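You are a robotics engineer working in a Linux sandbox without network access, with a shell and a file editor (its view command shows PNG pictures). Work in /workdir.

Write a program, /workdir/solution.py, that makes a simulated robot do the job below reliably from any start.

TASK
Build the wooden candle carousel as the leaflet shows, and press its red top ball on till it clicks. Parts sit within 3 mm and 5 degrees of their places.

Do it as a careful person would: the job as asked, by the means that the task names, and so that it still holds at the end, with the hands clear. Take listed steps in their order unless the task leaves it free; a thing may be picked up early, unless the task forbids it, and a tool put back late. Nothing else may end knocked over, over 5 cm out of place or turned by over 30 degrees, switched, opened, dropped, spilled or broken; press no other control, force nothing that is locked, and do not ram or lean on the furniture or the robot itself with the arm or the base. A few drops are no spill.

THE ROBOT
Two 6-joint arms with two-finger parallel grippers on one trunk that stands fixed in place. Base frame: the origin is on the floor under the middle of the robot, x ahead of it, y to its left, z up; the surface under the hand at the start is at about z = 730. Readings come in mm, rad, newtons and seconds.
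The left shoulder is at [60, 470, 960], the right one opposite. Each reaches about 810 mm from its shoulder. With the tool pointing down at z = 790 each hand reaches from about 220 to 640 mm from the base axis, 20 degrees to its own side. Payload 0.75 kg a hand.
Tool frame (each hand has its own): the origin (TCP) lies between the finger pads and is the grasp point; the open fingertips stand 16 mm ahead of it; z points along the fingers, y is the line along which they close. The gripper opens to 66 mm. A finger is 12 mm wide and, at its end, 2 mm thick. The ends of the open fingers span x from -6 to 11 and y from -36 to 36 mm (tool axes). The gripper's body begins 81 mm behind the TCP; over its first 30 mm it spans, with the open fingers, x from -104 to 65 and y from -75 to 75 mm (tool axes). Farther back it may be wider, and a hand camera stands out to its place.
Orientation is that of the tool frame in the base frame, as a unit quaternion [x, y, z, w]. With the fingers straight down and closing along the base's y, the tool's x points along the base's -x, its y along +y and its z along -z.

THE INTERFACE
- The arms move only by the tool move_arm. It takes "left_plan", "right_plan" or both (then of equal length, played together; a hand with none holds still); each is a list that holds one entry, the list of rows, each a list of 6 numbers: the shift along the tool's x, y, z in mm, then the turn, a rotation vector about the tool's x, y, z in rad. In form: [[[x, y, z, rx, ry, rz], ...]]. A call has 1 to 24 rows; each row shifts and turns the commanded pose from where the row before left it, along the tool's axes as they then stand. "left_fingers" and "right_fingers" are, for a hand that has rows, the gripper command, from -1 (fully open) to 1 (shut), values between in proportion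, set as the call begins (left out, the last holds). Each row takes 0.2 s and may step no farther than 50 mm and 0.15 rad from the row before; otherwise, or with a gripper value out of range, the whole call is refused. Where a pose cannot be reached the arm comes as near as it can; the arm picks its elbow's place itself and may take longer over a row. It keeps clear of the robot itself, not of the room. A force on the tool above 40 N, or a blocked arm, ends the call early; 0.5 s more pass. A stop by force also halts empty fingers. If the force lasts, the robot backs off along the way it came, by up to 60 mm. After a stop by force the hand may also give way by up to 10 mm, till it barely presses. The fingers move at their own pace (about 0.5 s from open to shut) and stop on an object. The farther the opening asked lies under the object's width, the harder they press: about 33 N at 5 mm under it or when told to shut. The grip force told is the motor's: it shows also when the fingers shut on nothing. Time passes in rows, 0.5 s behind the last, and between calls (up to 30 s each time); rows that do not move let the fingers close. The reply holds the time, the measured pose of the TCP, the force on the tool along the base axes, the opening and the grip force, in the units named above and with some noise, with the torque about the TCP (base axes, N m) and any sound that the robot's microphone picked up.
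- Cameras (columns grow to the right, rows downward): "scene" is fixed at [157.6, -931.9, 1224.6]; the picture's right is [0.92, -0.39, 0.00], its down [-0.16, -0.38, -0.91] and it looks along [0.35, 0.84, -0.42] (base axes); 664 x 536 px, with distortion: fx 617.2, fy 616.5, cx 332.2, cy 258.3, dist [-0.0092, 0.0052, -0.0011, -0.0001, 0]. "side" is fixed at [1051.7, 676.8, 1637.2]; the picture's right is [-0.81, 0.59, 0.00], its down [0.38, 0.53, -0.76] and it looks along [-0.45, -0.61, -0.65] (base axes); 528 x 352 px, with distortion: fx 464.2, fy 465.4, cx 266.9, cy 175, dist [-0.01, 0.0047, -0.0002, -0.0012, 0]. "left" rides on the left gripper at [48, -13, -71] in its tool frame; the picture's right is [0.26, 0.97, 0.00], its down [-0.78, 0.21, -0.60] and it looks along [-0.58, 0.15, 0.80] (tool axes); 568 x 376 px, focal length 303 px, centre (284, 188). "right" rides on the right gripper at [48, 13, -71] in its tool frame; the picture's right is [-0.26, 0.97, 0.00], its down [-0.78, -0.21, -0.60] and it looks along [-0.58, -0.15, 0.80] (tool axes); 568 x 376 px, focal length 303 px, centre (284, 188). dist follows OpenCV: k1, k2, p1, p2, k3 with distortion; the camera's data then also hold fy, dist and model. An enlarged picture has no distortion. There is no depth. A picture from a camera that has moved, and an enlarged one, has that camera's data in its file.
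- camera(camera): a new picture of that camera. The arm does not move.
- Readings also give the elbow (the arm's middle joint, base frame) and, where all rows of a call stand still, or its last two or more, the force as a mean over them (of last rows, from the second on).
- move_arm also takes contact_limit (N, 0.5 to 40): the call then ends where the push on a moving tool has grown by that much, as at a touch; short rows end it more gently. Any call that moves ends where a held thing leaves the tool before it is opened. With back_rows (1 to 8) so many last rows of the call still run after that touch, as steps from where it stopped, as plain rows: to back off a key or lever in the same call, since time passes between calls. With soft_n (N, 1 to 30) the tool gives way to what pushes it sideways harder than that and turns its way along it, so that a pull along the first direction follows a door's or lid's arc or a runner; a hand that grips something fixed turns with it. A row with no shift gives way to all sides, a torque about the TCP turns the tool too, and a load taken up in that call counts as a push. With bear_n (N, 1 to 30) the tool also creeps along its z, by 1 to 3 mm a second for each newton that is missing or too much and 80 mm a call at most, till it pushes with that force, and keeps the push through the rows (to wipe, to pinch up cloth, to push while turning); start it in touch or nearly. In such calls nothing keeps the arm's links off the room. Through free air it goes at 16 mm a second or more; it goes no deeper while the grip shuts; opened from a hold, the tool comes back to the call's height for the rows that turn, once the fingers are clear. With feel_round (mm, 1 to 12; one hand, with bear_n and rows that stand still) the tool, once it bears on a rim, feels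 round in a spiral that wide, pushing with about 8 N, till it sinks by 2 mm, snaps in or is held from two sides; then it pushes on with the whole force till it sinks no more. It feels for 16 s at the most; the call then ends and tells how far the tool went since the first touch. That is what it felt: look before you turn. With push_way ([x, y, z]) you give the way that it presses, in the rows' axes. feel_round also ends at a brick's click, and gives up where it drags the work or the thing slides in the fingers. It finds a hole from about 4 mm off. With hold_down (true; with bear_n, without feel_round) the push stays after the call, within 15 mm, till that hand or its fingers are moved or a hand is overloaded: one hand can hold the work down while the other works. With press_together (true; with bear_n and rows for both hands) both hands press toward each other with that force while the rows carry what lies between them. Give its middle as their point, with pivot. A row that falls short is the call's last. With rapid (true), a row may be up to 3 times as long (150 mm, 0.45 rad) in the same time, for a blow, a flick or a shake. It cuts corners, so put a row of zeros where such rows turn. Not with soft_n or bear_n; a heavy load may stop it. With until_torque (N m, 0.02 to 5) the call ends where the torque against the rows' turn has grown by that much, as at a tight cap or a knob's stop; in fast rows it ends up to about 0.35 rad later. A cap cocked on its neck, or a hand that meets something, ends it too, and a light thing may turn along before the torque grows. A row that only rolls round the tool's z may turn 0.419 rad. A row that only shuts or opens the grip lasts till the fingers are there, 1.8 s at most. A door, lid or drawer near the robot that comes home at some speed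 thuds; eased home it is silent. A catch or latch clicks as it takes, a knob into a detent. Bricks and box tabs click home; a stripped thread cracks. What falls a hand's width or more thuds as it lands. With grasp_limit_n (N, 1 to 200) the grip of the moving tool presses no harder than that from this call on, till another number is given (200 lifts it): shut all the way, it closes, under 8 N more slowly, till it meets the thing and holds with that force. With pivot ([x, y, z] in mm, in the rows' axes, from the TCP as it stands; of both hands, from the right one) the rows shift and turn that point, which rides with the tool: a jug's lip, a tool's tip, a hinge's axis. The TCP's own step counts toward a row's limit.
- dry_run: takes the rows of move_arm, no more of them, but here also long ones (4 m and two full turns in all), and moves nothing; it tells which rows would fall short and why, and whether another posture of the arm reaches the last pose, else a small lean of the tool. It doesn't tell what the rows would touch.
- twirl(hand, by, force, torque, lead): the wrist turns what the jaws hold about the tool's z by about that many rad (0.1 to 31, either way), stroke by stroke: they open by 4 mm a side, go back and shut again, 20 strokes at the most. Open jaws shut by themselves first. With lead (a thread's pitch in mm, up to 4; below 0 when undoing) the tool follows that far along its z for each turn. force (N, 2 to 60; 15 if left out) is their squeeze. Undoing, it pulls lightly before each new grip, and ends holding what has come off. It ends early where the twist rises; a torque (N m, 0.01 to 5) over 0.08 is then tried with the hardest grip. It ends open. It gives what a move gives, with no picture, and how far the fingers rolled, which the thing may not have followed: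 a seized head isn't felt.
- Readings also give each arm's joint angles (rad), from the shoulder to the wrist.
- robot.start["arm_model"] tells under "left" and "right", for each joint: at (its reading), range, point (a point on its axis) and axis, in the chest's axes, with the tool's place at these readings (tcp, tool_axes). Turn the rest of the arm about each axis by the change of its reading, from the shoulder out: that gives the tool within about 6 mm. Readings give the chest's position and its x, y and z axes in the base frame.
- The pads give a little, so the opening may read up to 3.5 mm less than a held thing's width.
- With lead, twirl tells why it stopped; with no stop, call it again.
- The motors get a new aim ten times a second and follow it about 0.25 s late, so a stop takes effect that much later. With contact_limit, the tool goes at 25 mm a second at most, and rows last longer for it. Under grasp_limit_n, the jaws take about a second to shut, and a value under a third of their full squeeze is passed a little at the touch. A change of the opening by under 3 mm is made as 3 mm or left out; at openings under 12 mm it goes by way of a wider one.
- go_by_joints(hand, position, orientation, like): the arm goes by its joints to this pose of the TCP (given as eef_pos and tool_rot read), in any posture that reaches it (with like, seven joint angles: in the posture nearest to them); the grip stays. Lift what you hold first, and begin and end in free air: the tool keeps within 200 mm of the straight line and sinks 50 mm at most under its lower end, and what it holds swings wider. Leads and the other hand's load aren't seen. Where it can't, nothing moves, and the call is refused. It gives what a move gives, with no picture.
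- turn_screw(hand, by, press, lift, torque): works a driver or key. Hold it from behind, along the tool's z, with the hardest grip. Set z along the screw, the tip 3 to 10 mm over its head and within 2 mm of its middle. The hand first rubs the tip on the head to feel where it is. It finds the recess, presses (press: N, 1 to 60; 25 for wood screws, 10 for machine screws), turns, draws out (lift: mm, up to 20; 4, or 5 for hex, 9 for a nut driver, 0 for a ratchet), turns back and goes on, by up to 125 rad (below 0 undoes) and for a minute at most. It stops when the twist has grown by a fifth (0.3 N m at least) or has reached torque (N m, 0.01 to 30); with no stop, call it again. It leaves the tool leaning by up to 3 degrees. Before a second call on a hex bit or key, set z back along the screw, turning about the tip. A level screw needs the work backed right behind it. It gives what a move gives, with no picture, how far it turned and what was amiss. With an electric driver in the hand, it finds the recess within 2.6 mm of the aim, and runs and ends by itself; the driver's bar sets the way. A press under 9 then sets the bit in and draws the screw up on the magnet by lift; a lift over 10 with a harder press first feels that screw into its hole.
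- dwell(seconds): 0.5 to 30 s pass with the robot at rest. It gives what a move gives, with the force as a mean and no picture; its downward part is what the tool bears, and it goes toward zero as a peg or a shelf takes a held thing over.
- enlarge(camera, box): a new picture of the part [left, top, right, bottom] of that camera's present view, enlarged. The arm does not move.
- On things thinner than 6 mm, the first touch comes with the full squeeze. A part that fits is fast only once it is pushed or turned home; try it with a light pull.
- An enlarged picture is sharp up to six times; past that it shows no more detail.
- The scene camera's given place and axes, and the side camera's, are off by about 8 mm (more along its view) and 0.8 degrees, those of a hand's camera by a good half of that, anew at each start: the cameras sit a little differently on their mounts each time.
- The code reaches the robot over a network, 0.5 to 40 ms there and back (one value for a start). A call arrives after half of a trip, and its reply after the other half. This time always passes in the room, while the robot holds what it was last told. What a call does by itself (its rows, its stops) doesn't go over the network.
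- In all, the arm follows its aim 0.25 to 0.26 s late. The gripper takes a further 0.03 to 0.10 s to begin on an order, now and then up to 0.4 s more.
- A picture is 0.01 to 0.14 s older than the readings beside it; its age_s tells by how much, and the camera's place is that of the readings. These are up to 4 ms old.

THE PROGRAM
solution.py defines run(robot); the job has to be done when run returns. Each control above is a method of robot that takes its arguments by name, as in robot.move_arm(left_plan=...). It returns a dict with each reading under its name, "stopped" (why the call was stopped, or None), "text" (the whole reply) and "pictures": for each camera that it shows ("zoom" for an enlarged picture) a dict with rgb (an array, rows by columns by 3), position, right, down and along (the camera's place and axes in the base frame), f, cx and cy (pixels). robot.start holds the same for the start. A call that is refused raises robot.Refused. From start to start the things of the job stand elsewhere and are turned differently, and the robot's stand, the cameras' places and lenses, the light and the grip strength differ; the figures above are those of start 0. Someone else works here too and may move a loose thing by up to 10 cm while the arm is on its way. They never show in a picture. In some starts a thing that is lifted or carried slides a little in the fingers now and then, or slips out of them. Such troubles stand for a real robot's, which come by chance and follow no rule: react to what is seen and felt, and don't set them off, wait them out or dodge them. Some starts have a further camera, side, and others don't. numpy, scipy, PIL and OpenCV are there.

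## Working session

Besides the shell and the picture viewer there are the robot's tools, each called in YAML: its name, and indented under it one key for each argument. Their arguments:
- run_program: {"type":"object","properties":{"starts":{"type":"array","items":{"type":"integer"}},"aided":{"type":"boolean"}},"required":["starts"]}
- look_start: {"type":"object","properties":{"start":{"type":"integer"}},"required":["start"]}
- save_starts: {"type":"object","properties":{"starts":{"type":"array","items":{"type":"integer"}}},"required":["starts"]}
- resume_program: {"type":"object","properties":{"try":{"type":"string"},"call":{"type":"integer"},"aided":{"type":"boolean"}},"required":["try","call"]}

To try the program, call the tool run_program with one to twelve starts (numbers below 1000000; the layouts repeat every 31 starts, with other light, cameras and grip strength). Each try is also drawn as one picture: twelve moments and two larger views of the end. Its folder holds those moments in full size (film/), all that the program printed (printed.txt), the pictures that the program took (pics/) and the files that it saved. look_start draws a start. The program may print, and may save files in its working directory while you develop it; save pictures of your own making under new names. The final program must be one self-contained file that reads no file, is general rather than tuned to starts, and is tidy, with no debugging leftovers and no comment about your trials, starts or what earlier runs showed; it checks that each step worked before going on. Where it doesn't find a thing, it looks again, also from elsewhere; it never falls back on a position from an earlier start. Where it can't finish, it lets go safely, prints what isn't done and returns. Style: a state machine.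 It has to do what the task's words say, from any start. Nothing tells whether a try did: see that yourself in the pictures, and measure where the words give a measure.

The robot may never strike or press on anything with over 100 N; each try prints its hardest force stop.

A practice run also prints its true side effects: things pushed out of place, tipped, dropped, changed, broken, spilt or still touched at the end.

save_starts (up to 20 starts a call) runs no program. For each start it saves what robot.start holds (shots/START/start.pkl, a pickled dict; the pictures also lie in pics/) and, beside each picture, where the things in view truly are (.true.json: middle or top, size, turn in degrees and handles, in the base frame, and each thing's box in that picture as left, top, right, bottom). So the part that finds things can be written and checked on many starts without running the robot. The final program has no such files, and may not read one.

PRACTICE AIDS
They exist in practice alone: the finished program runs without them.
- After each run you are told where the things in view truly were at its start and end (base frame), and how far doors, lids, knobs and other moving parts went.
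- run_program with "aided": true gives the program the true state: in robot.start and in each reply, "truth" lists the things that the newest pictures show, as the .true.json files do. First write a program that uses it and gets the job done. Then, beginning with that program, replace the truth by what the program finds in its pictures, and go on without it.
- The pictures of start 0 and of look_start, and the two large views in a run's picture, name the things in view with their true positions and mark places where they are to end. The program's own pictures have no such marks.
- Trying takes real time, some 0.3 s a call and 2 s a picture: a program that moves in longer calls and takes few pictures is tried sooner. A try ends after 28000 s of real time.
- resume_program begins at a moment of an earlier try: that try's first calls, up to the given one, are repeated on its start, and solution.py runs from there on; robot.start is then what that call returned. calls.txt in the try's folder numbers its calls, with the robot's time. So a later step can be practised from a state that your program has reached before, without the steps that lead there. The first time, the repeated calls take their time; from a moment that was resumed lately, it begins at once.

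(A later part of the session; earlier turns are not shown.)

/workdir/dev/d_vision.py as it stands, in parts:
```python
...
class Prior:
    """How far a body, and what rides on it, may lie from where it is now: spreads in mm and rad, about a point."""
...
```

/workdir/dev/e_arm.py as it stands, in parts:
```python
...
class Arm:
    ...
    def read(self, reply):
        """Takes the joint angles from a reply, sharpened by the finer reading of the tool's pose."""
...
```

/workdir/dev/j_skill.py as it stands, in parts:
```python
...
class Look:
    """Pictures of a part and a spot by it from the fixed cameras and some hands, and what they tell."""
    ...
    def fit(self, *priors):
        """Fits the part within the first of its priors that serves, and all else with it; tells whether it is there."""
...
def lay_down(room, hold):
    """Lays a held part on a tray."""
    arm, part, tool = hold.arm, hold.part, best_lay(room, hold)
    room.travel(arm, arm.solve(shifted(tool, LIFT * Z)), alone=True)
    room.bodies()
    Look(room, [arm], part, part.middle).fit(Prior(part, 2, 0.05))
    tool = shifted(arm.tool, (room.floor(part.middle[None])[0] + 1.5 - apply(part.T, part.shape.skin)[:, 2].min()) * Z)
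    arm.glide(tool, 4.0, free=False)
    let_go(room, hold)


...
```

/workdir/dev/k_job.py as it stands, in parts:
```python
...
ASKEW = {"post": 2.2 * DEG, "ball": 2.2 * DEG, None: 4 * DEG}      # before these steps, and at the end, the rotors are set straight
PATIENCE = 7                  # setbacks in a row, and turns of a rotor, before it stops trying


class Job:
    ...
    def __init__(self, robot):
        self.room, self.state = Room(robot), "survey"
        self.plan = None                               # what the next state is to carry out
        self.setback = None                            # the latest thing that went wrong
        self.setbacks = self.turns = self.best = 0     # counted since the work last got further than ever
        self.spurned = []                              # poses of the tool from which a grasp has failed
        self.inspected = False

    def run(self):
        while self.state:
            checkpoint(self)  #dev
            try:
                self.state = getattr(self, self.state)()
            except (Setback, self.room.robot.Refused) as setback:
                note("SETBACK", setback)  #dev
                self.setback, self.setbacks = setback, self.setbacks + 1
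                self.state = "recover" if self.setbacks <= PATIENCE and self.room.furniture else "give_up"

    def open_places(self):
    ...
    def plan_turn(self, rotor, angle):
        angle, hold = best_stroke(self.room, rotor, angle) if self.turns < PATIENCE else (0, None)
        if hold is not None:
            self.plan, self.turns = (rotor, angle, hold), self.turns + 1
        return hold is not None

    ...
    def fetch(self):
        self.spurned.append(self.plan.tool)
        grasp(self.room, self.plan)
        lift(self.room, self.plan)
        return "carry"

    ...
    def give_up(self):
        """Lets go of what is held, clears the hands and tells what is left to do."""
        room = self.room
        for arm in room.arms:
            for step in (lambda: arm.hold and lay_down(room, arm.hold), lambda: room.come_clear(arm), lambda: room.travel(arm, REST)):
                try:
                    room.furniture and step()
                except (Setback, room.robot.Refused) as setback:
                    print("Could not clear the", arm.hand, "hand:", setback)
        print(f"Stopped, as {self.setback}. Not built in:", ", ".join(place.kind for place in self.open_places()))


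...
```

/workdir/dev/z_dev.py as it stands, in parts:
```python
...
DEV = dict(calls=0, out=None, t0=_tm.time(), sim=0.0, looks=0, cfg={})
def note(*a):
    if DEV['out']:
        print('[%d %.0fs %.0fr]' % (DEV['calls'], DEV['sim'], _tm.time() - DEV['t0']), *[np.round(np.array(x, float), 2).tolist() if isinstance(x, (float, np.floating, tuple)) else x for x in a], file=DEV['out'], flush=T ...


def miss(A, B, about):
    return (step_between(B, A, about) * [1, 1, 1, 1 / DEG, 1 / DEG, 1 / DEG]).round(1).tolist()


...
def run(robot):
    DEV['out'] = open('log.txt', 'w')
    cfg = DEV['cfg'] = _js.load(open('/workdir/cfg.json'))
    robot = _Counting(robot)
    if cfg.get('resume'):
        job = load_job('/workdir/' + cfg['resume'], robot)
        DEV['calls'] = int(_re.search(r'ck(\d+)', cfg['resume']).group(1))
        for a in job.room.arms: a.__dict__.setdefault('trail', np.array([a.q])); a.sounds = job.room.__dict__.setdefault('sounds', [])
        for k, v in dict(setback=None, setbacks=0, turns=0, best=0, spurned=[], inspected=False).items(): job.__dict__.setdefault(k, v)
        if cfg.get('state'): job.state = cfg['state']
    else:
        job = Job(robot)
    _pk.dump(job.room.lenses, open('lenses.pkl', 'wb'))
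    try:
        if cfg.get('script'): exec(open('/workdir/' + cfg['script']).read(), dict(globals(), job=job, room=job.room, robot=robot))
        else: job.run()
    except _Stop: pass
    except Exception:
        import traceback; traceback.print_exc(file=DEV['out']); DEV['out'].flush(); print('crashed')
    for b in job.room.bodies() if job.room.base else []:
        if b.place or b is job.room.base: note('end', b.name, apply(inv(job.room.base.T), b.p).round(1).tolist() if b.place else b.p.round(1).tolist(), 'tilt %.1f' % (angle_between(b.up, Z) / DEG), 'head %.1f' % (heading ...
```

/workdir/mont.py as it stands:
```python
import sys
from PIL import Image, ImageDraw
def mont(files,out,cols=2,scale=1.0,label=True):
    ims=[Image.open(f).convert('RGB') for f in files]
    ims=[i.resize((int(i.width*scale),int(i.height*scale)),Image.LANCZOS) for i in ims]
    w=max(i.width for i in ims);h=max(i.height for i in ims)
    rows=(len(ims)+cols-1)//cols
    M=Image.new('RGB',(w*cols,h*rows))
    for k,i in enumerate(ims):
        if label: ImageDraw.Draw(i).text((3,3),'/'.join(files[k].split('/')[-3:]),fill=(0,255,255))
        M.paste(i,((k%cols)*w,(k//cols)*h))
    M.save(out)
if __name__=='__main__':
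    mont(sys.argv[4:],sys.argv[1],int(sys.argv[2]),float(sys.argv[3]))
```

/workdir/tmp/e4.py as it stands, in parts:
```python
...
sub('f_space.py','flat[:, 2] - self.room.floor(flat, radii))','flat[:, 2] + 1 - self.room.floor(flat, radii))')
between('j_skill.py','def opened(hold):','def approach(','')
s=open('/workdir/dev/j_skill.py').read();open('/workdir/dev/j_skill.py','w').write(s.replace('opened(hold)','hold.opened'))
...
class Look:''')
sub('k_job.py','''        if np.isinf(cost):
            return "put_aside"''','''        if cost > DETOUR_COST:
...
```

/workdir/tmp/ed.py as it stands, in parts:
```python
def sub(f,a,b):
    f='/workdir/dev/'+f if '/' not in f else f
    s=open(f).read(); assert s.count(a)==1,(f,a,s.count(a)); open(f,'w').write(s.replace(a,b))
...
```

```bash
cd /workdir && head -30 dev/a_geom.py && cat tmp/ed.py build.sh sm lg
```

```text
"""Builds the wooden candle carousel with two arms, guided by their cameras."""
import re

import cv2
import numpy as np
from scipy.sparse.csgraph import dijkstra
from scipy.spatial import ConvexHull, cKDTree
from scipy.spatial.distance import cdist
from scipy.spatial.transform import Rotation

X, Y, Z = np.eye(3)
DEG = np.pi / 180
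HANDS = ("left", "right")


# ---------------------------------------------------------------- geometry

def unit(v):
    v = np.asarray(v, float)
    return v / np.maximum(np.linalg.norm(v, axis=-1, keepdims=True), 1e-12)


def turn(vector):
    """Rotation matrix of one rotation vector, or of each of many."""
    return Rotation.from_rotvec(np.reshape(vector, (-1, 3))).as_matrix().reshape(np.shape(vector) + (3,))


def rotvec(R):
    return Rotation.from_matrix(R.reshape(-1, 3, 3)).as_rotvec().reshape(R.shape[:-1])

def sub(f,a,b):
    f='/workdir/dev/'+f if '/' not in f else f
    s=open(f).read(); assert s.count(a)==1,(f,a,s.count(a)); open(f,'w').write(s.replace(a,b))
def between(f,a,b,new):
    f='/workdir/dev/'+f if '/' not in f else f
    s=open(f).read(); assert s.count(a)==1,(f,a,s.count(a)); i=s.index(a); j=len(s) if b is None else s.index(b,i); open(f,'w').write(s[:i]+new+s[j:])
#!/bin/sh
# ./build.sh '{"until":3}'  -> dev build with that cfg;  ./build.sh final -> clean build
cd /workdir/dev
if [ "$1" = final ]; then cat [a-k]_*.py | grep -v '#dev$' > ../solution.py
else cat [a-k]_*.py z_dev.py > ../solution.py; echo "${1:-{\}}" > ../cfg.json; fi
#!/usr/bin/env python3
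# sm run...: one line per built part
import sys,re
for r in sys.argv[1:]:
    print(r);cur=None;t0=0
    for l in open(f'/workdir/runs/{r}/log.txt'):
        m=re.match(r'\[(\d+) (\d+)s (\d+)r\] +(.*)',l)
        if not m: print('   ',l.rstrip()[:200]);continue
        c,s,rt,x=int(m[1]),int(m[2]),int(m[3]),m[4]
        if cur is None: cur=dict(c=c,plan='',seen=0,steps=0,push=[],low=1,ev=[])
        if x.startswith('plan'): p=x.split();cur['plan']+=f'{p[1]} {p[3][0]}{p[4]}({p[2]})'+(f'@{p[5]}' if float(p[5]) else '')+' '
        elif x.startswith('seen'): cur['seen']+=1
        elif x.startswith('step'): cur['steps']+=1
        elif x.startswith('push'): cur['push'].append(x.split()[1])
        elif x.startswith('look'): cur['low']=min(cur['low'],float(x.split()[2]))
        elif x.startswith('===== hand'): cur['ev'].append('HO')
        elif x.startswith(('SETBACK','said','EV','missing [\'')): cur['ev'].append(f'{c}:'+x[:110])
        elif x.startswith('built'):
            print(f" {cur['c']}-{c} {rt-t0}r {cur['plan']}seen{cur['seen']} st{cur['steps']} push{','.join(cur['push'])} low{cur['low']} {x[6:].replace(', ',' ')}",*cur['ev']);cur=None;t0=rt
    if cur and (cur['plan'] or cur['ev']): print(f" {cur['c']}-{c} {rt-t0}r {cur['plan']}seen{cur['seen']} st{cur['steps']}",*cur['ev'])
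    print(f' total {s}s {rt}r')
#!/bin/bash
# lg run [from_call] [lines]: compact log
awk -v f="${2:-0}" '{c=substr($1,2)+0; if (c>=f || $1 !~ /^\[/) print}' /workdir/runs/$1/log.txt | sed -E 's/^\[([0-9]+) [0-9]+s [0-9]+r\]/\1/; s/, / /g' | cut -c1-${W:-170} | grep -v "${V:- look }" | head -${3:-70}
```

```bash
cd /workdir && cat > tmp/e1.py <<'EOF'
exec(open('/workdir/tmp/ed.py').read())
sub('a_geom.py','import re\n','import re\nfrom contextlib import suppress\n')
sub('k_job.py','''PATIENCE = 7                  # setbacks in a row, and turns of a rotor, before it stops trying
''','''PATIENCE = 7                  # setbacks in a row, and turns of a rotor, before it stops trying
HANDOVERS = 3                 # of one part, before it is laid down instead
''')
sub('k_job.py','''        self.spurned = []  ''','''        self.handovers = 0                             # since the latest part was taken up
        self.spurned = []  ''')
sub('k_job.py','''            except (Setback, self.room.robot.Refused) as setback:
                note("SETBACK", setback)  #dev
''','''            except Exception as setback:
                note("SETBACK", setback); trace(setback)  #dev
''')
sub('k_job.py','''                self.state = "recover" if self.setbacks <= PATIENCE and self.room.furniture else "give_up"
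''','''                self.state = "give_up" if self.setbacks > PATIENCE else "recover" if self.room.furniture else "survey"
''')
sub('k_job.py','''        self.spurned.append(self.plan.tool)
''','''        self.spurned, self.handovers = self.spurned + [self.plan.tool], 0
''')
sub('k_job.py','''        if hold is not None:
            self.plan = hold, posture, onward
''','''        if hold is not None and self.handovers < HANDOVERS:
            self.plan, self.handovers = (hold, posture, onward), self.handovers + 1
''')
sub('k_job.py','''                except (Setback, room.robot.Refused) as setback:''','''                except Exception as setback:''')
sub('j_skill.py','''    Look(room, [arm], part, part.middle).fit(Prior(part, 2, 0.05))
''','''    with suppress(Setback):
        Look(room, [arm], part, part.middle).fit(Prior(part, 2, 0.05))
''')
sub('z_dev.py','''def miss(A, B, about):''','''def trace(e):
    if not isinstance(e, Setback) and DEV['out']:
        import traceback; traceback.print_exc(file=DEV['out']); DEV['out'].flush()


def miss(A, B, about):''')
sub('z_dev.py','spurned=[], inspected','spurned=[], handovers=0, inspected')
EOF
./py tmp/e1.py && ./build.sh '{"states":170}' && ./py -c "import solution" ; cat py; ls /workdir/STOP 2>/dev/null
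```

```text
#!/bin/bash
cd /workdir; OMP_NUM_THREADS=1 OPENBLAS_NUM_THREADS=1 PYTHONPATH=$PYTHONPATH:/workdir exec python3 "$@"
```

run_program:
  starts: [2,5]

```text
start 2: the program ran to its end; ended at 2352 s after 1867 calls; force stops 0; side effects: none; picture: runs/032_start2/film.png
truly, at the start (base frame, mm): carousel base middle [485.0, -150.0, 744.0], turned -90.0 degrees; carousel turntable middle [555.0, -477.0, 829.0], turned -90.0 degrees; little fir tree middle [343.0, 81.0, 767.0], turned 136.0 degrees; turned post middle [420.0, -322.0, 811.0], turned -90.0 degrees; small red candle middle [355.0, -322.0, 773.0], turned -90.0 degrees; little fir tree middle [510.0, 2.0, 767.0], turned -90.0 degrees; turned post middle [420.0, -402.0, 811.0], turned -90.0 degrees; small red candle middle [355.0, -402.0, 773.0], turned -90.0 degrees; little fir tree middle [570.0, 30.0, 767.0], turned -90.0 degrees; turned post middle [420.0, -482.0, 811.0], turned -90.0 degrees; small red candle middle [355.0, -482.0, 773.0], turned -90.0 degrees; three-armed top frame middle [542.0, -350.0, 751.0], turned -90.0 degrees; vane hub middle [326.0, 15.0, 747.0], turned -31.0 degrees; wooden vane middle [350.0, 161.0, 756.0], turned -90.0 degrees; wooden vane middle [396.0, 161.0, 756.0], turned -90.0 degrees; wooden vane middle [442.0, 161.0, 756.0], turned -90.0 degrees
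truly, at the end (base frame, mm): carousel base middle [495.0, -150.0, 744.0], turned -93.0 degrees; carousel turntable middle [495.0, -151.0, 838.0], turned -94.0 degrees; little fir tree middle [469.0, -149.0, 795.0], turned 42.0 degrees; turned post middle [468.0, -99.0, 820.0], turned 71.0 degrees; small red candle middle [530.0, -217.0, 781.0], turned -141.0 degrees; little fir tree middle [507.0, -174.0, 795.0], turned 13.0 degrees; turned post middle [463.0, -199.0, 820.0], turned -124.0 degrees; small red candle middle [420.0, -146.0, 781.0], turned 92.0 degrees; little fir tree middle [510.0, -129.0, 795.0], turned -154.0 degrees; turned post middle [553.0, -153.0, 820.0], turned -108.0 degrees; small red candle middle [536.0, -87.0, 781.0], turned -91.0 degrees; three-armed top frame middle [510.0, -152.0, 888.0], turned -93.0 degrees; vane hub middle [495.0, -150.0, 911.0], turned 88.0 degrees; wooden vane middle [550.0, -184.0, 919.0], turned -32.0 degrees; wooden vane middle [493.0, -215.0, 920.0], turned -92.0 degrees; wooden vane middle [440.0, -116.0, 920.0], turned 148.0 degrees
The carousel is built, and its top ball has clicked on.

start 5: the program ran to its end; ended at 1819 s after 1441 calls; force stops 0; side effects: none; picture: runs/032_start5/film.png
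truly, at the start (base frame, mm): carousel base middle [485.0, 0.0, 744.0], turned -90.0 degrees; carousel turntable middle [670.0, -247.0, 820.0], turned -100.0 degrees; little fir tree middle [510.0, 207.0, 767.0], turned -90.0 degrees; turned post middle [420.0, -172.0, 811.0], turned -90.0 degrees; small red candle middle [355.0, -172.0, 773.0], turned -90.0 degrees; little fir tree middle [305.0, 175.0, 759.0], turned 85.0 degrees; turned post middle [420.0, -252.0, 811.0], turned -90.0 degrees; small red candle middle [355.0, -252.0, 773.0], turned -90.0 degrees; little fir tree middle [600.0, 164.0, 767.0], turned -106.0 degrees; turned post middle [420.0, -332.0, 811.0], turned -90.0 degrees; small red candle middle [355.0, -332.0, 773.0], turned -90.0 degrees; three-armed top frame middle [542.0, -200.0, 751.0], turned -90.0 degrees; vane hub middle [370.0, 180.0, 747.0], turned -90.0 degrees; wooden vane middle [350.0, 311.0, 756.0], turned -90.0 degrees; wooden vane middle [396.0, 311.0, 756.0], turned -90.0 degrees; wooden vane middle [442.0, 311.0, 756.0], turned -90.0 degrees
truly, at the end (base frame, mm): carousel base middle [479.0, -32.0, 744.0], turned -91.0 degrees; carousel turntable middle [479.0, -32.0, 838.0], turned -92.0 degrees; little fir tree middle [453.0, -31.0, 795.0], turned -139.0 degrees; turned post middle [452.0, 19.0, 820.0], turned 149.0 degrees; small red candle middle [518.0, 33.0, 781.0], turned -139.0 degrees; little fir tree middle [488.0, -346.0, 767.0], turned 91.0 degrees; turned post middle [449.0, -81.0, 820.0], turned -122.0 degrees; small red candle middle [404.0, -30.0, 781.0], turned 59.0 degrees; little fir tree middle [493.0, -9.0, 795.0], turned 128.0 degrees; turned post middle [537.0, -33.0, 820.0], turned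 -121.0 degrees; small red candle middle [515.0, -97.0, 781.0], turned -137.0 degrees; three-armed top frame middle [493.0, -32.0, 888.0], turned -91.0 degrees; vane hub middle [479.0, -32.0, 911.0], turned -97.0 degrees; wooden vane middle [321.0, 258.0, 736.0], turned -90.0 degrees; wooden vane middle [391.0, 158.0, 744.0], turned -169.0 degrees; wooden vane middle [539.0, -7.0, 917.0], turned 23.0 degrees
Stopped, as the tree is not in the right hand as it should be. Not built in: tree, vane, vane, vane, vane, ball
```

```bash
cd /workdir && ./sm 032_start2 032_start5 | cut -c1-420
```

```text
032_start2
 0-117 192r turntable r0(0.18) seen4 st8 push low0.94 [-0.3 0.1 0.4 -0.0 0.1 0.1] True
 117-184 117r tree r30(1.14) seen5 st11 push low0.74 [-0.2 -0.1 0.1 -0.0 0.1 0.4] True
 184-246 108r tree r30(1.23) seen5 st9 push low0.77 [-0.3 0.1 0.1 0.1 -0.0 1.0] True
 246-305 106r tree l-60(4.78) seen5 st13 push low0.85 [0.1 0.4 0.0 0.1 0.0 1.3] True
 305-403 187r post r30(0.49) seen7 st22 push low0.81 [-0.7 0.7 0.3 0.2 0.3 -0.1] True 321:EV turned 3.49 [np.float64(-1.4837088399990352)]
 403-457 119r post r-15(0.32) seen4 st10 push low0.89 [0.0 -0.1 0.0 0.1 0.0 -0.4] True
 457-520 133r post r30(0.33) seen5 st7 push low0.84 [-0.0 -0.3 0.2 -0.1 0.0 -0.1] True
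 520-608 154r frame r-30(2.75) seen8 st24 push low0.87 [0.1 -0.2 0.2 -0.1 -0.0 -0.1] True
 608-919 1193r candle r38(11.04) candle l-75(5.66) seen23 st62 push3,6,12,22,3 low0.44 [-0.0 0.5 -0.2 -0.2 -0.1 -0.4] True HO 641:SETBACK the candle is not in the left hand as it should be 779:SETBACK the candle does not go in 813:SETBACK the candle is not in the left hand as it should be 823:SETBACK the candle had to be laid down
 919-972 173r candle r30(0.54) seen4 st10 push low0.88 [0.4 -0.0 -0.2 0.5 0.1 -0.1] True
 972-1029 121r candle r30(0.52) seen5 st11 push low0.86 [0.5 0.1 -0.1 0.1 0.0 -0.8] True
 1029-1137 222r hub r0(1.8) hub r0(1.43) seen4 st9 push low0.88 [-0.0 -0.0 -0.1 0.2 0.1 -0.0] True 1045:said right ['stopped in row 7 (right hand): the held thing left the tool; the commanded pose is now the measur 1045:SETBACK the right arm stopped: stopped in row 7 (right hand): the held thing left the tool; the commanded pose
 1137-1244 271r vane r-45(2.29) vane r-60(2.8) seen4 st9 push low0.83 [0.1 0.4 1.0 0.9 3.9 -0.2] True 1149:SETBACK the right hand missed the vane
 1244-1324 230r vane l-45(4.66)@30.0 vane l-45(1.89) seen5 st14 push low0.87 [0.4 -0.1 1.1 0.9 3.7 -0.1] True 1259:EV turned 30.0 [np.float64(-1.3853047518686832), np.float64(28.33385437021333)]
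 1324-1402 173r vane l15(10.91) seen4 st14 push low0.8 [-0.2 -0.0 1.1 1.6 3.9 -0.0] True HO
 1402-1475 179r vane l15(11.32) seen4 st10 push low0.8 [-0.1 0.1 1.0 1.1 4.0 -0.1] True HO
 1475-1573 302r vane l-45(13.51)@60.0 vane l15(13.46)@60.0 vane l15(11.17) seen4 st6 push low0.73 [0.2 -0.1 1.2 0.9 3.6 -0.2] True 1490:EV turned 60.0 [np.float64(-1.753435138136859), np.float64(25.101061418189655)] 1505:EV turned 60.0 [np.float64(-1.6750556028533505), np.float64(18.894094268410107)] HO
 1573-1660 228r vane l15(13.46)@60.0 vane l15(11.25) seen4 st12 push low0.74 [0.2 0.1 0.9 1.0 3.6 -0.4] True 1589:EV turned 60.0 [np.float64(-1.2968284593411878), np.float64(17.883938820466177)] HO
 1660-1834 391r ball l-60(3.51) seen19 st49 push low0.75 [0.3 -1.3 -0.6 1.4 -1.2 -2.7] True 1675:EV turned -17.16 [np.float64(-1.140880521566846), np.float64(0.07036687012731938)] 1800:SETBACK the ball does not go in
 1834-1867 88r seen0 st0 1847:said right ['heard: snap']
 total 2352s 4687r
032_start5
 0-108 195r turntable r-30(0.25) seen4 st8 push low0.81 [-0.3 0.3 0.3 -0.0 -0.1 0.4] True
 108-187 123r tree l30(1.13) seen8 st20 push low0.63 [0.1 0.0 0.1 -0.1 -0.1 -2.2] True
 187-239 86r tree l-45(1.33) seen4 st8 push low0.81 [0.1 0.1 0.1 -0.0 0.0 1.3] True
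 239-309 123r tree r-45(2.21) seen6 st17 push low0.84 [-0.1 0.2 0.1 -0.1 -0.2 -1.1] True
 309-378 147r post r60(0.74) seen5 st12 push3 low0.83 [0.1 -0.3 0.1 -0.0 0.0 -0.2] True
 378-438 141r post r-15(0.31) seen4 st9 push low0.85 [0.2 -0.2 0.1 0.0 -0.0 -0.0] True
 438-491 124r post r45(0.53) seen4 st7 push low0.82 [-0.1 0.2 0.0 -0.1 0.2 0.7] True
 491-602 212r frame r-30(2.57) seen10 st25 push3 low0.79 [-0.3 -0.8 0.1 -0.1 -0.0 -0.0] True
 602-688 317r candle r38(0.57) seen7 st21 push3 low0.74 [-0.2 -0.2 0.1 0.1 0.1 0.2] True
 688-770 255r candle l-45(0.73) seen6 st22 push low0.82 [0.1 0.1 -0.0 0.2 0.1 0.9] True
 770-856 199r candle r30(0.54) seen7 st23 push low0.61 [0.2 -0.2 -0.2 -0.1 -0.0 0.2] True
 856-917 126r hub l-30(2.17) seen4 st12 push low0.89 [-0.1 -0.1 -0.2 0.0 0.0 0.6] True
 917-979 140r vane l-30(1.1) seen4 st11 push low0.84 [0.1 0.1 0.8 -0.1 3.1 0.9] True
 979-1045 157r vane l-30(1.13) seen5 st10 push low0.79 [0.1 0.2 1.2 0.7 3.4 0.6] True
 1045-1334 755r vane l-45(1.81) vane l-45(1.82) vane l-15(4.33)@-60.0 vane l-15(2.22) turntable NNone(inf) tree r45(5.02) seen5 st8 push low0.31 [-0.5 0.1 -0.0 -0.2 -0.0 -0.1] True 1062:SETBACK the vane sticks in its holder 1117:said left ['heard: thud, thud', 'stopped in row 11 (left hand): the held thing left the tool; the commanded po 1117:SETBACK the left arm stopped: stopped in row 11 (left hand): the held thing
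 1334-1441 253r tree r45(5.84)@-120.0 tree r45(3.92) tree r45(2.24) seen0 st0 1349:EV turned -20.0 [np.float64(-3.044036415486392), np.float64(-15.801167648916714)] 1363:SETBACK the tree is not in the right hand as it should be 1371:SETBACK the tree had to be laid down 1431:SETBACK the tree is not in the right hand as it should be
 total 1819s 3353r
```

View /workdir/runs/032_start2/film.png

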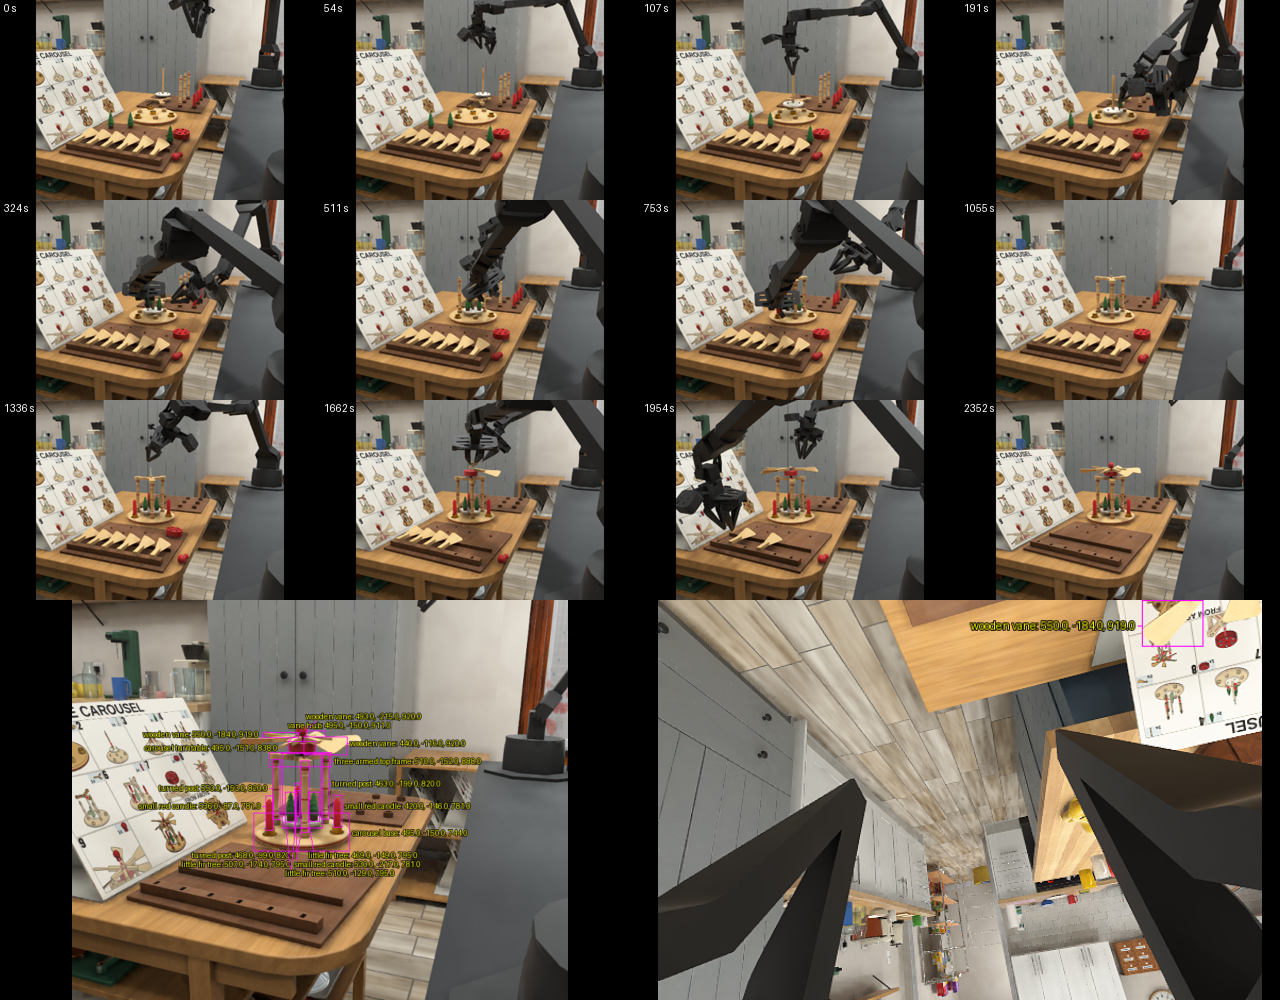

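```bash
cd /workdir && V="review" W=230 ./lg 032_start5 1040 110
```

```text
1045 look vane 0.92 sc0.93/584 si0.91/570 le0.86/383 le0.96/665 ri0.88/556 ri0.96/848 low 0.59/136 ball sd [0.22 0.24 0.12]
1045 built [0.1 0.2 1.2 0.7 3.4 0.6] True
1045 ===== choose
1045 plan vane 1.81 left -45 0.0
1045 ===== fetch
1050 look vane 0.84 sc0.66/571 si0.96/618 le0.83/455 le0.86/814 low 0.38/1273 vane sd [0.14 0.27 0.16]
1054 at grasp [0.6 0.2 -1.0 -0.1 0.1 -0.0]
1055 width 14.4 of 12.2
1059 raised? 0.31 0.68 [ 0.9 -1.4  4.7]
1062 SETBACK the vane sticks in its holder
1062 ===== recover
1063 ===== search
1103 missing []
1103 ===== choose
1103 plan vane 1.82 left -45 0.0
1103 ===== fetch
1107 look vane 0.77 si0.94/604 le0.43/468 le0.84/787 low 0.79/292 post sd [0.17 0.28 0.19]
1110 at grasp [-0.2 -0.3 -0.4 -0.6 -0.1 -0.1]
1111 width 14.2 of 12.2
1115 raised? 0.26 0.57 [-1.4 -2.8  1.5]
1115 look vane 0.88 si0.94/398 le0.83/533 le0.88/707 low 0.50/2443 rack tray sd [0.29 0.41 0.24]
1116 ===== carry
1116 carry 0.45 0.45 None
1116 ===== fit
1117 said left ['heard: thud thud' 'stopped in row 11 (left hand): the held thing left the tool; the commanded pose is now the measured one']
1117 SETBACK the left arm stopped: stopped in row 11 (left hand): the held thing left the tool; the commanded pose is now the measured one
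1117 ===== recover
1119 ===== search
1155 missing []
1155 ===== choose
1155 plan vane 4.33 left -15 -60.0
1155 ===== turn
1160 look vane 0.88 sc0.84/805 si0.83/490 le0.88/391 le0.96/660 low 0.81/325 turntable sd [0.3 0.31 0.12]
1162 at grasp [-0.6 -0.3 -0.8 0.0 -0.3 0.1]
1170 look hub 0.92 sc0.91/600 si0.97/808 le0.89/188 le0.86/477 low 0.87/361 turntable sd [0.26 0.27 0.08]
1170 EV turned -60.0 [np.float64(1.8839429069480418) np.float64(1.329807880068017)]
1170 ===== choose
1170 plan vane 2.22 left -15 0.0
1170 ===== fetch
1176 look vane 0.85 sc0.83/651 si0.76/673 le0.90/437 le0.93/764 low 0.22/6400 rack tray sd [0.11 0.26 0.16]
1178 at grasp [0.9 -0.4 0.5 0.0 -0.1 -0.1]
1179 width 13.4 of 12.2
1185 raised? 0.26 0.31 [-0.  0.  0.]
1185 look vane 0.84 sc0.88/612 si0.88/501 le0.78/444 le0.78/449 low 0.18/5637 rack tray sd [0.23 0.33 0.23]
1186 ===== carry
1186 carry 0.21 0.21 None
1186 ===== fit
1187 said left ['heard: thud']
1194 look vane 0.54 sc0.82/725 si0.89/376 le0.79/441 le0.94/563 ri0.05/440 ri0.02/854 low 0.00/204 candle sd [0.35 0.39 0.24]
1194 SETBACK the base is no longer where it was
1194 ===== recover
1195 ===== put_aside
1200 look vane 0.31 sc0.30/973 si0.02/353 le0.44/395 le0.45/468 low 0.16/1485 base sd [0.44 0.41 0.33]
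1201 said left ['stopped in row 6 (left hand): the held thing left the tool; the commanded pose is now the measured one']
1201 SETBACK the left arm stopped: stopped in row 6 (left hand): the held thing left the tool; the commanded pose is now the measured one
1201 ===== recover
1203 ===== search
1242 missing []
1242 ===== choose
1242 plan turntable inf None None 0.0
1242 SETBACK no way to take the turntable
1242 ===== recover
1243 ===== search
1281 missing []
1281 ===== choose
1281 plan tree 5.02 right 45 0.0
1281 ===== fetch
1287 look tree 0.81 sc0.92/353 si0.96/178 ri0.41/320 ri0.92/538 low 0.74/2083 post sd [0.13 0.13 0.15]
1292 at grasp [-0.3 0.3 -1.0 -0.5 0.1 -0.6]
1293 width 20.4 of 20.2
1296 look tree 0.68 ri0.69/362 ri0.68/371 low 0.21/267 tree sd [0.35 0.24 0.81]
1297 ===== carry
1297 carry 1.26 1.26 None
1297 ===== fit
1304 look tree 0.59 le0.59/50 le0.20/190 ri0.67/360 ri0.66/655 low 0.32/352 tree sd [0.27 0.2 0.32]
1304   seen [0.2 3.7 0.0 -0.1 -0.3 -3.9] 3.73 24.59 host tilt 0.16
1305   step 16.59 0.54 15.88
1306   step 10.2 0.45 11.0
1310 look tree 0.75 le0.67/90 le0.92/374 ri0.65/357 ri0.71/516 low 0.31/323 tree sd [0.16 0.18 0.15]
1310   seen [0.5 -2.6 -0.0 0.6 0.1 2.0] 2.63 10.81 host tilt 0.09
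1311   step 10.81 0.77 10.34
1312   step 10.34 0.84 10.12
1313   step 10.12 0.61 11.41
1317 look tree 0.73 le0.68/102 le0.97/333 ri0.63/355 ri0.66/580 low 0.21/318 tree sd [0.16 0.18 0.15]
1317   seen [0.2 -0.5 -0.0 0.3 -0.3 2.2] 0.57 11.55 host tilt 0.12
1318   step 3.7 0.42 5.74
1319   step 3.24 0.67 2.85
1323 look tree 0.73 le0.55/93 le0.90/330 ri0.70/364 ri0.68/535 low 0.03/300 tree sd [0.17 0.2 0.16]
1323   seen [0.0 0.8 0.0 0.5 0.4 -0.3] 0.77 2.83 host tilt 0.11
1324   step 0.5 0.33 0.79
1328 look tree 0.76 le0.72/85 le0.89/330 ri0.67/365 ri0.74/512 low 0.13/295 tree sd [0.16 0.2 0.17]
1328   seen [-0.2 0.3 0.0 -0.1 0.5 -0.0] 0.36 0.79 host tilt 0.12
1334 look tree 0.85 le0.76/178 le0.85/639 ri0.84/323 ri0.88/645 low 0.17/187 tree sd [0.15 0.18 0.11]
1334 built [-0.5 0.1 -0.0 -0.2 -0.0 -0.1] True
1334 ===== choose
1334 plan tree 5.84 right 45 -120.0
1334 ===== turn
1338 look turntable 0.90 si0.87/364 ri0.93/520 ri0.89/602 low 0.21/678 rack tray sd [0.62 0.2 0.46]
1343 at grasp [-0.3 0.9 0.7 0.1 0.0 -0.7]
1344 width 8.3 of 10.0
1349 look turntable 0.93 ri0.92/549 ri0.93/715 low 0.73/374 base sd [0.64 0.35 0.67]
1349 EV turned -20.0 [np.float64(-3.044036415486392) np.float64(-15.801167648916714)]
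1349 ===== choose
1349 plan tree 3.92 right 45 0.0
1349 ===== fetch
1354 look tree 0.88 si0.92/261 ri0.79/341 ri0.92/545 low 0.28/407 tree sd [0.22 0.17 0.3]
1359 at grasp [0.4 0.3 1.3 -1.6 -0.4 0.2]
1360 width 20.2 of 20.2
1363 look tree 0.39 ri0.41/323 ri0.36/377 low 0.77/280 tree sd [0.4 0.34 1.05]
1363 SETBACK the tree is not in the right hand as it should be
```

View /workdir/runs/032_start5/film.png

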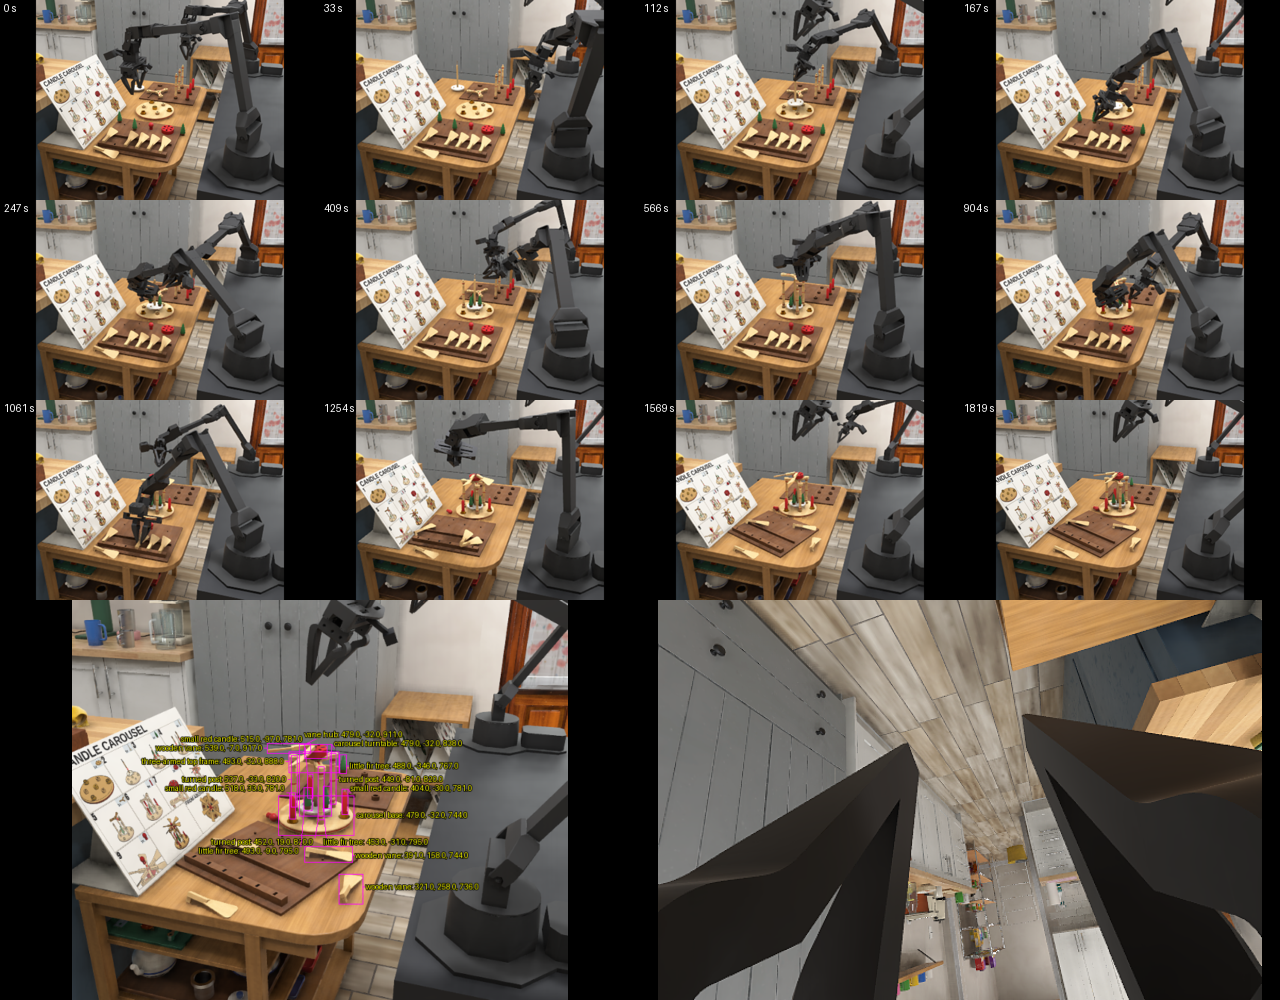

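```bash
cd /workdir && grep -h "of 12.2\|raised" runs/032_start5/log.txt runs/032_start2/log.txt runs/029*/log.txt runs/024_start17/log.txt | cut -c1-100; ls runs/032_start5/look10[4-9]* runs/032_start5/look11[01]*; ./py mont.py tmp/m.jpg 1 0.9 runs/032_start5/look1050.jpg runs/032_start5/look1107.jpg
```

```text
[869 938s 1945r] raised? 0.7 0.72 [-0.  0.  0.]
[929 1002s 2086r] width 10.9 of 12.2
[987 1061s 2218r] width 11.4 of 12.2
[992 1066s 2231r] raised? 0.63 0.68 [ 0. -0.  0.]
[1055 1134s 2373r] width 14.4 of 12.2
[1059 1140s 2385r] raised? 0.31 0.68 [ 0.9 -1.4  4.7]
[1111 1240s 2501r] width 14.2 of 12.2
[1115 1246s 2512r] raised? 0.26 0.57 [-1.4 -2.8  1.5]
[1179 1378s 2699r] width 13.4 of 12.2
[1185 1384s 2712r] raised? 0.26 0.31 [-0.  0.  0.]
[1424 1782s 3299r] raised? 0.71 0.77 [0. 0. 0.]
[877 1027s 2179r] raised? 0.47 0.75 [-1.7 -0.9 -0.5]
[932 1127s 2385r] raised? 0.78 0.73 [-0. -0. -0.]
[986 1210s 2529r] raised? 0.71 0.72 [-0. -0. -0.]
[1043 1272s 2628r] raised? 0.65 0.87 [-0.2  0.1 -0.6]
[1147 1432s 2871r] width 15.1 of 12.2
[1197 1532s 2998r] width 11.6 of 12.2
[1202 1537s 3011r] raised? 0.43 0.58 [-0.1 -2.3 -0.5]
[1268 1639s 3195r] width 11.6 of 12.2
[1273 1644s 3208r] raised? 0.45 0.76 [ 2.   0.  -0.2]
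[1332 1718s 3366r] width 11.1 of 12.2
[1347 1742s 3404r] width 12.9 of 12.2
[1412 1808s 3532r] width 11.1 of 12.2
[1416 1813s 3543r] raised? 0.67 0.79 [0.6 0.  0.3]
[1429 1834s 3574r] width 12.8 of 12.2
[1514 1960s 3839r] width 11.1 of 12.2
[1518 1965s 3848r] raised? 0.67 0.85 [ 0.1  0.1 -0.4]
[1531 1984s 3879r] width 11.7 of 12.2
[1597 2070s 4071r] width 11.1 of 12.2
[1601 2075s 4080r] raised? 0.6 0.91 [-0.5  0.2 -0.7]
[1613 2092s 4106r] width 11.9 of 12.2
[934 899s 29r] width 11.3 of 12.2
[939 904s 40r] raised? 0.62 0.87 0.06
[992 963s 167r] width 11.3 of 12.2
[997 968s 178r] raised? 0.49 0.8 0.03
[1078 1074s 353r] width 10.9 of 12.2
[1173 1173s 543r] width 11.3 of 12.2
[1178 1178s 553r] raised? 0.68 0.82 0.02
[1247 1257s 709r] width 11.1 of 12.2
[1252 1262s 718r] raised? 0.71 0.86 -0.18
[1313 1331s 883r] width 10.9 of 12.2
[1387 1449s 1053r] width 12.5 of 12.2
[1568 1785s 1515r] width 10.9 of 12.2
[1651 1914s 1699r] width 11.3 of 12.2
[936 903s 1262r] width 11.3 of 12.2
[1096 1242s 1796r] width 10.9 of 12.2
runs/032_start5/look1045.jpg
runs/032_start5/look1050.jpg
runs/032_start5/look1107.jpg
runs/032_start5/look1115.jpg
```

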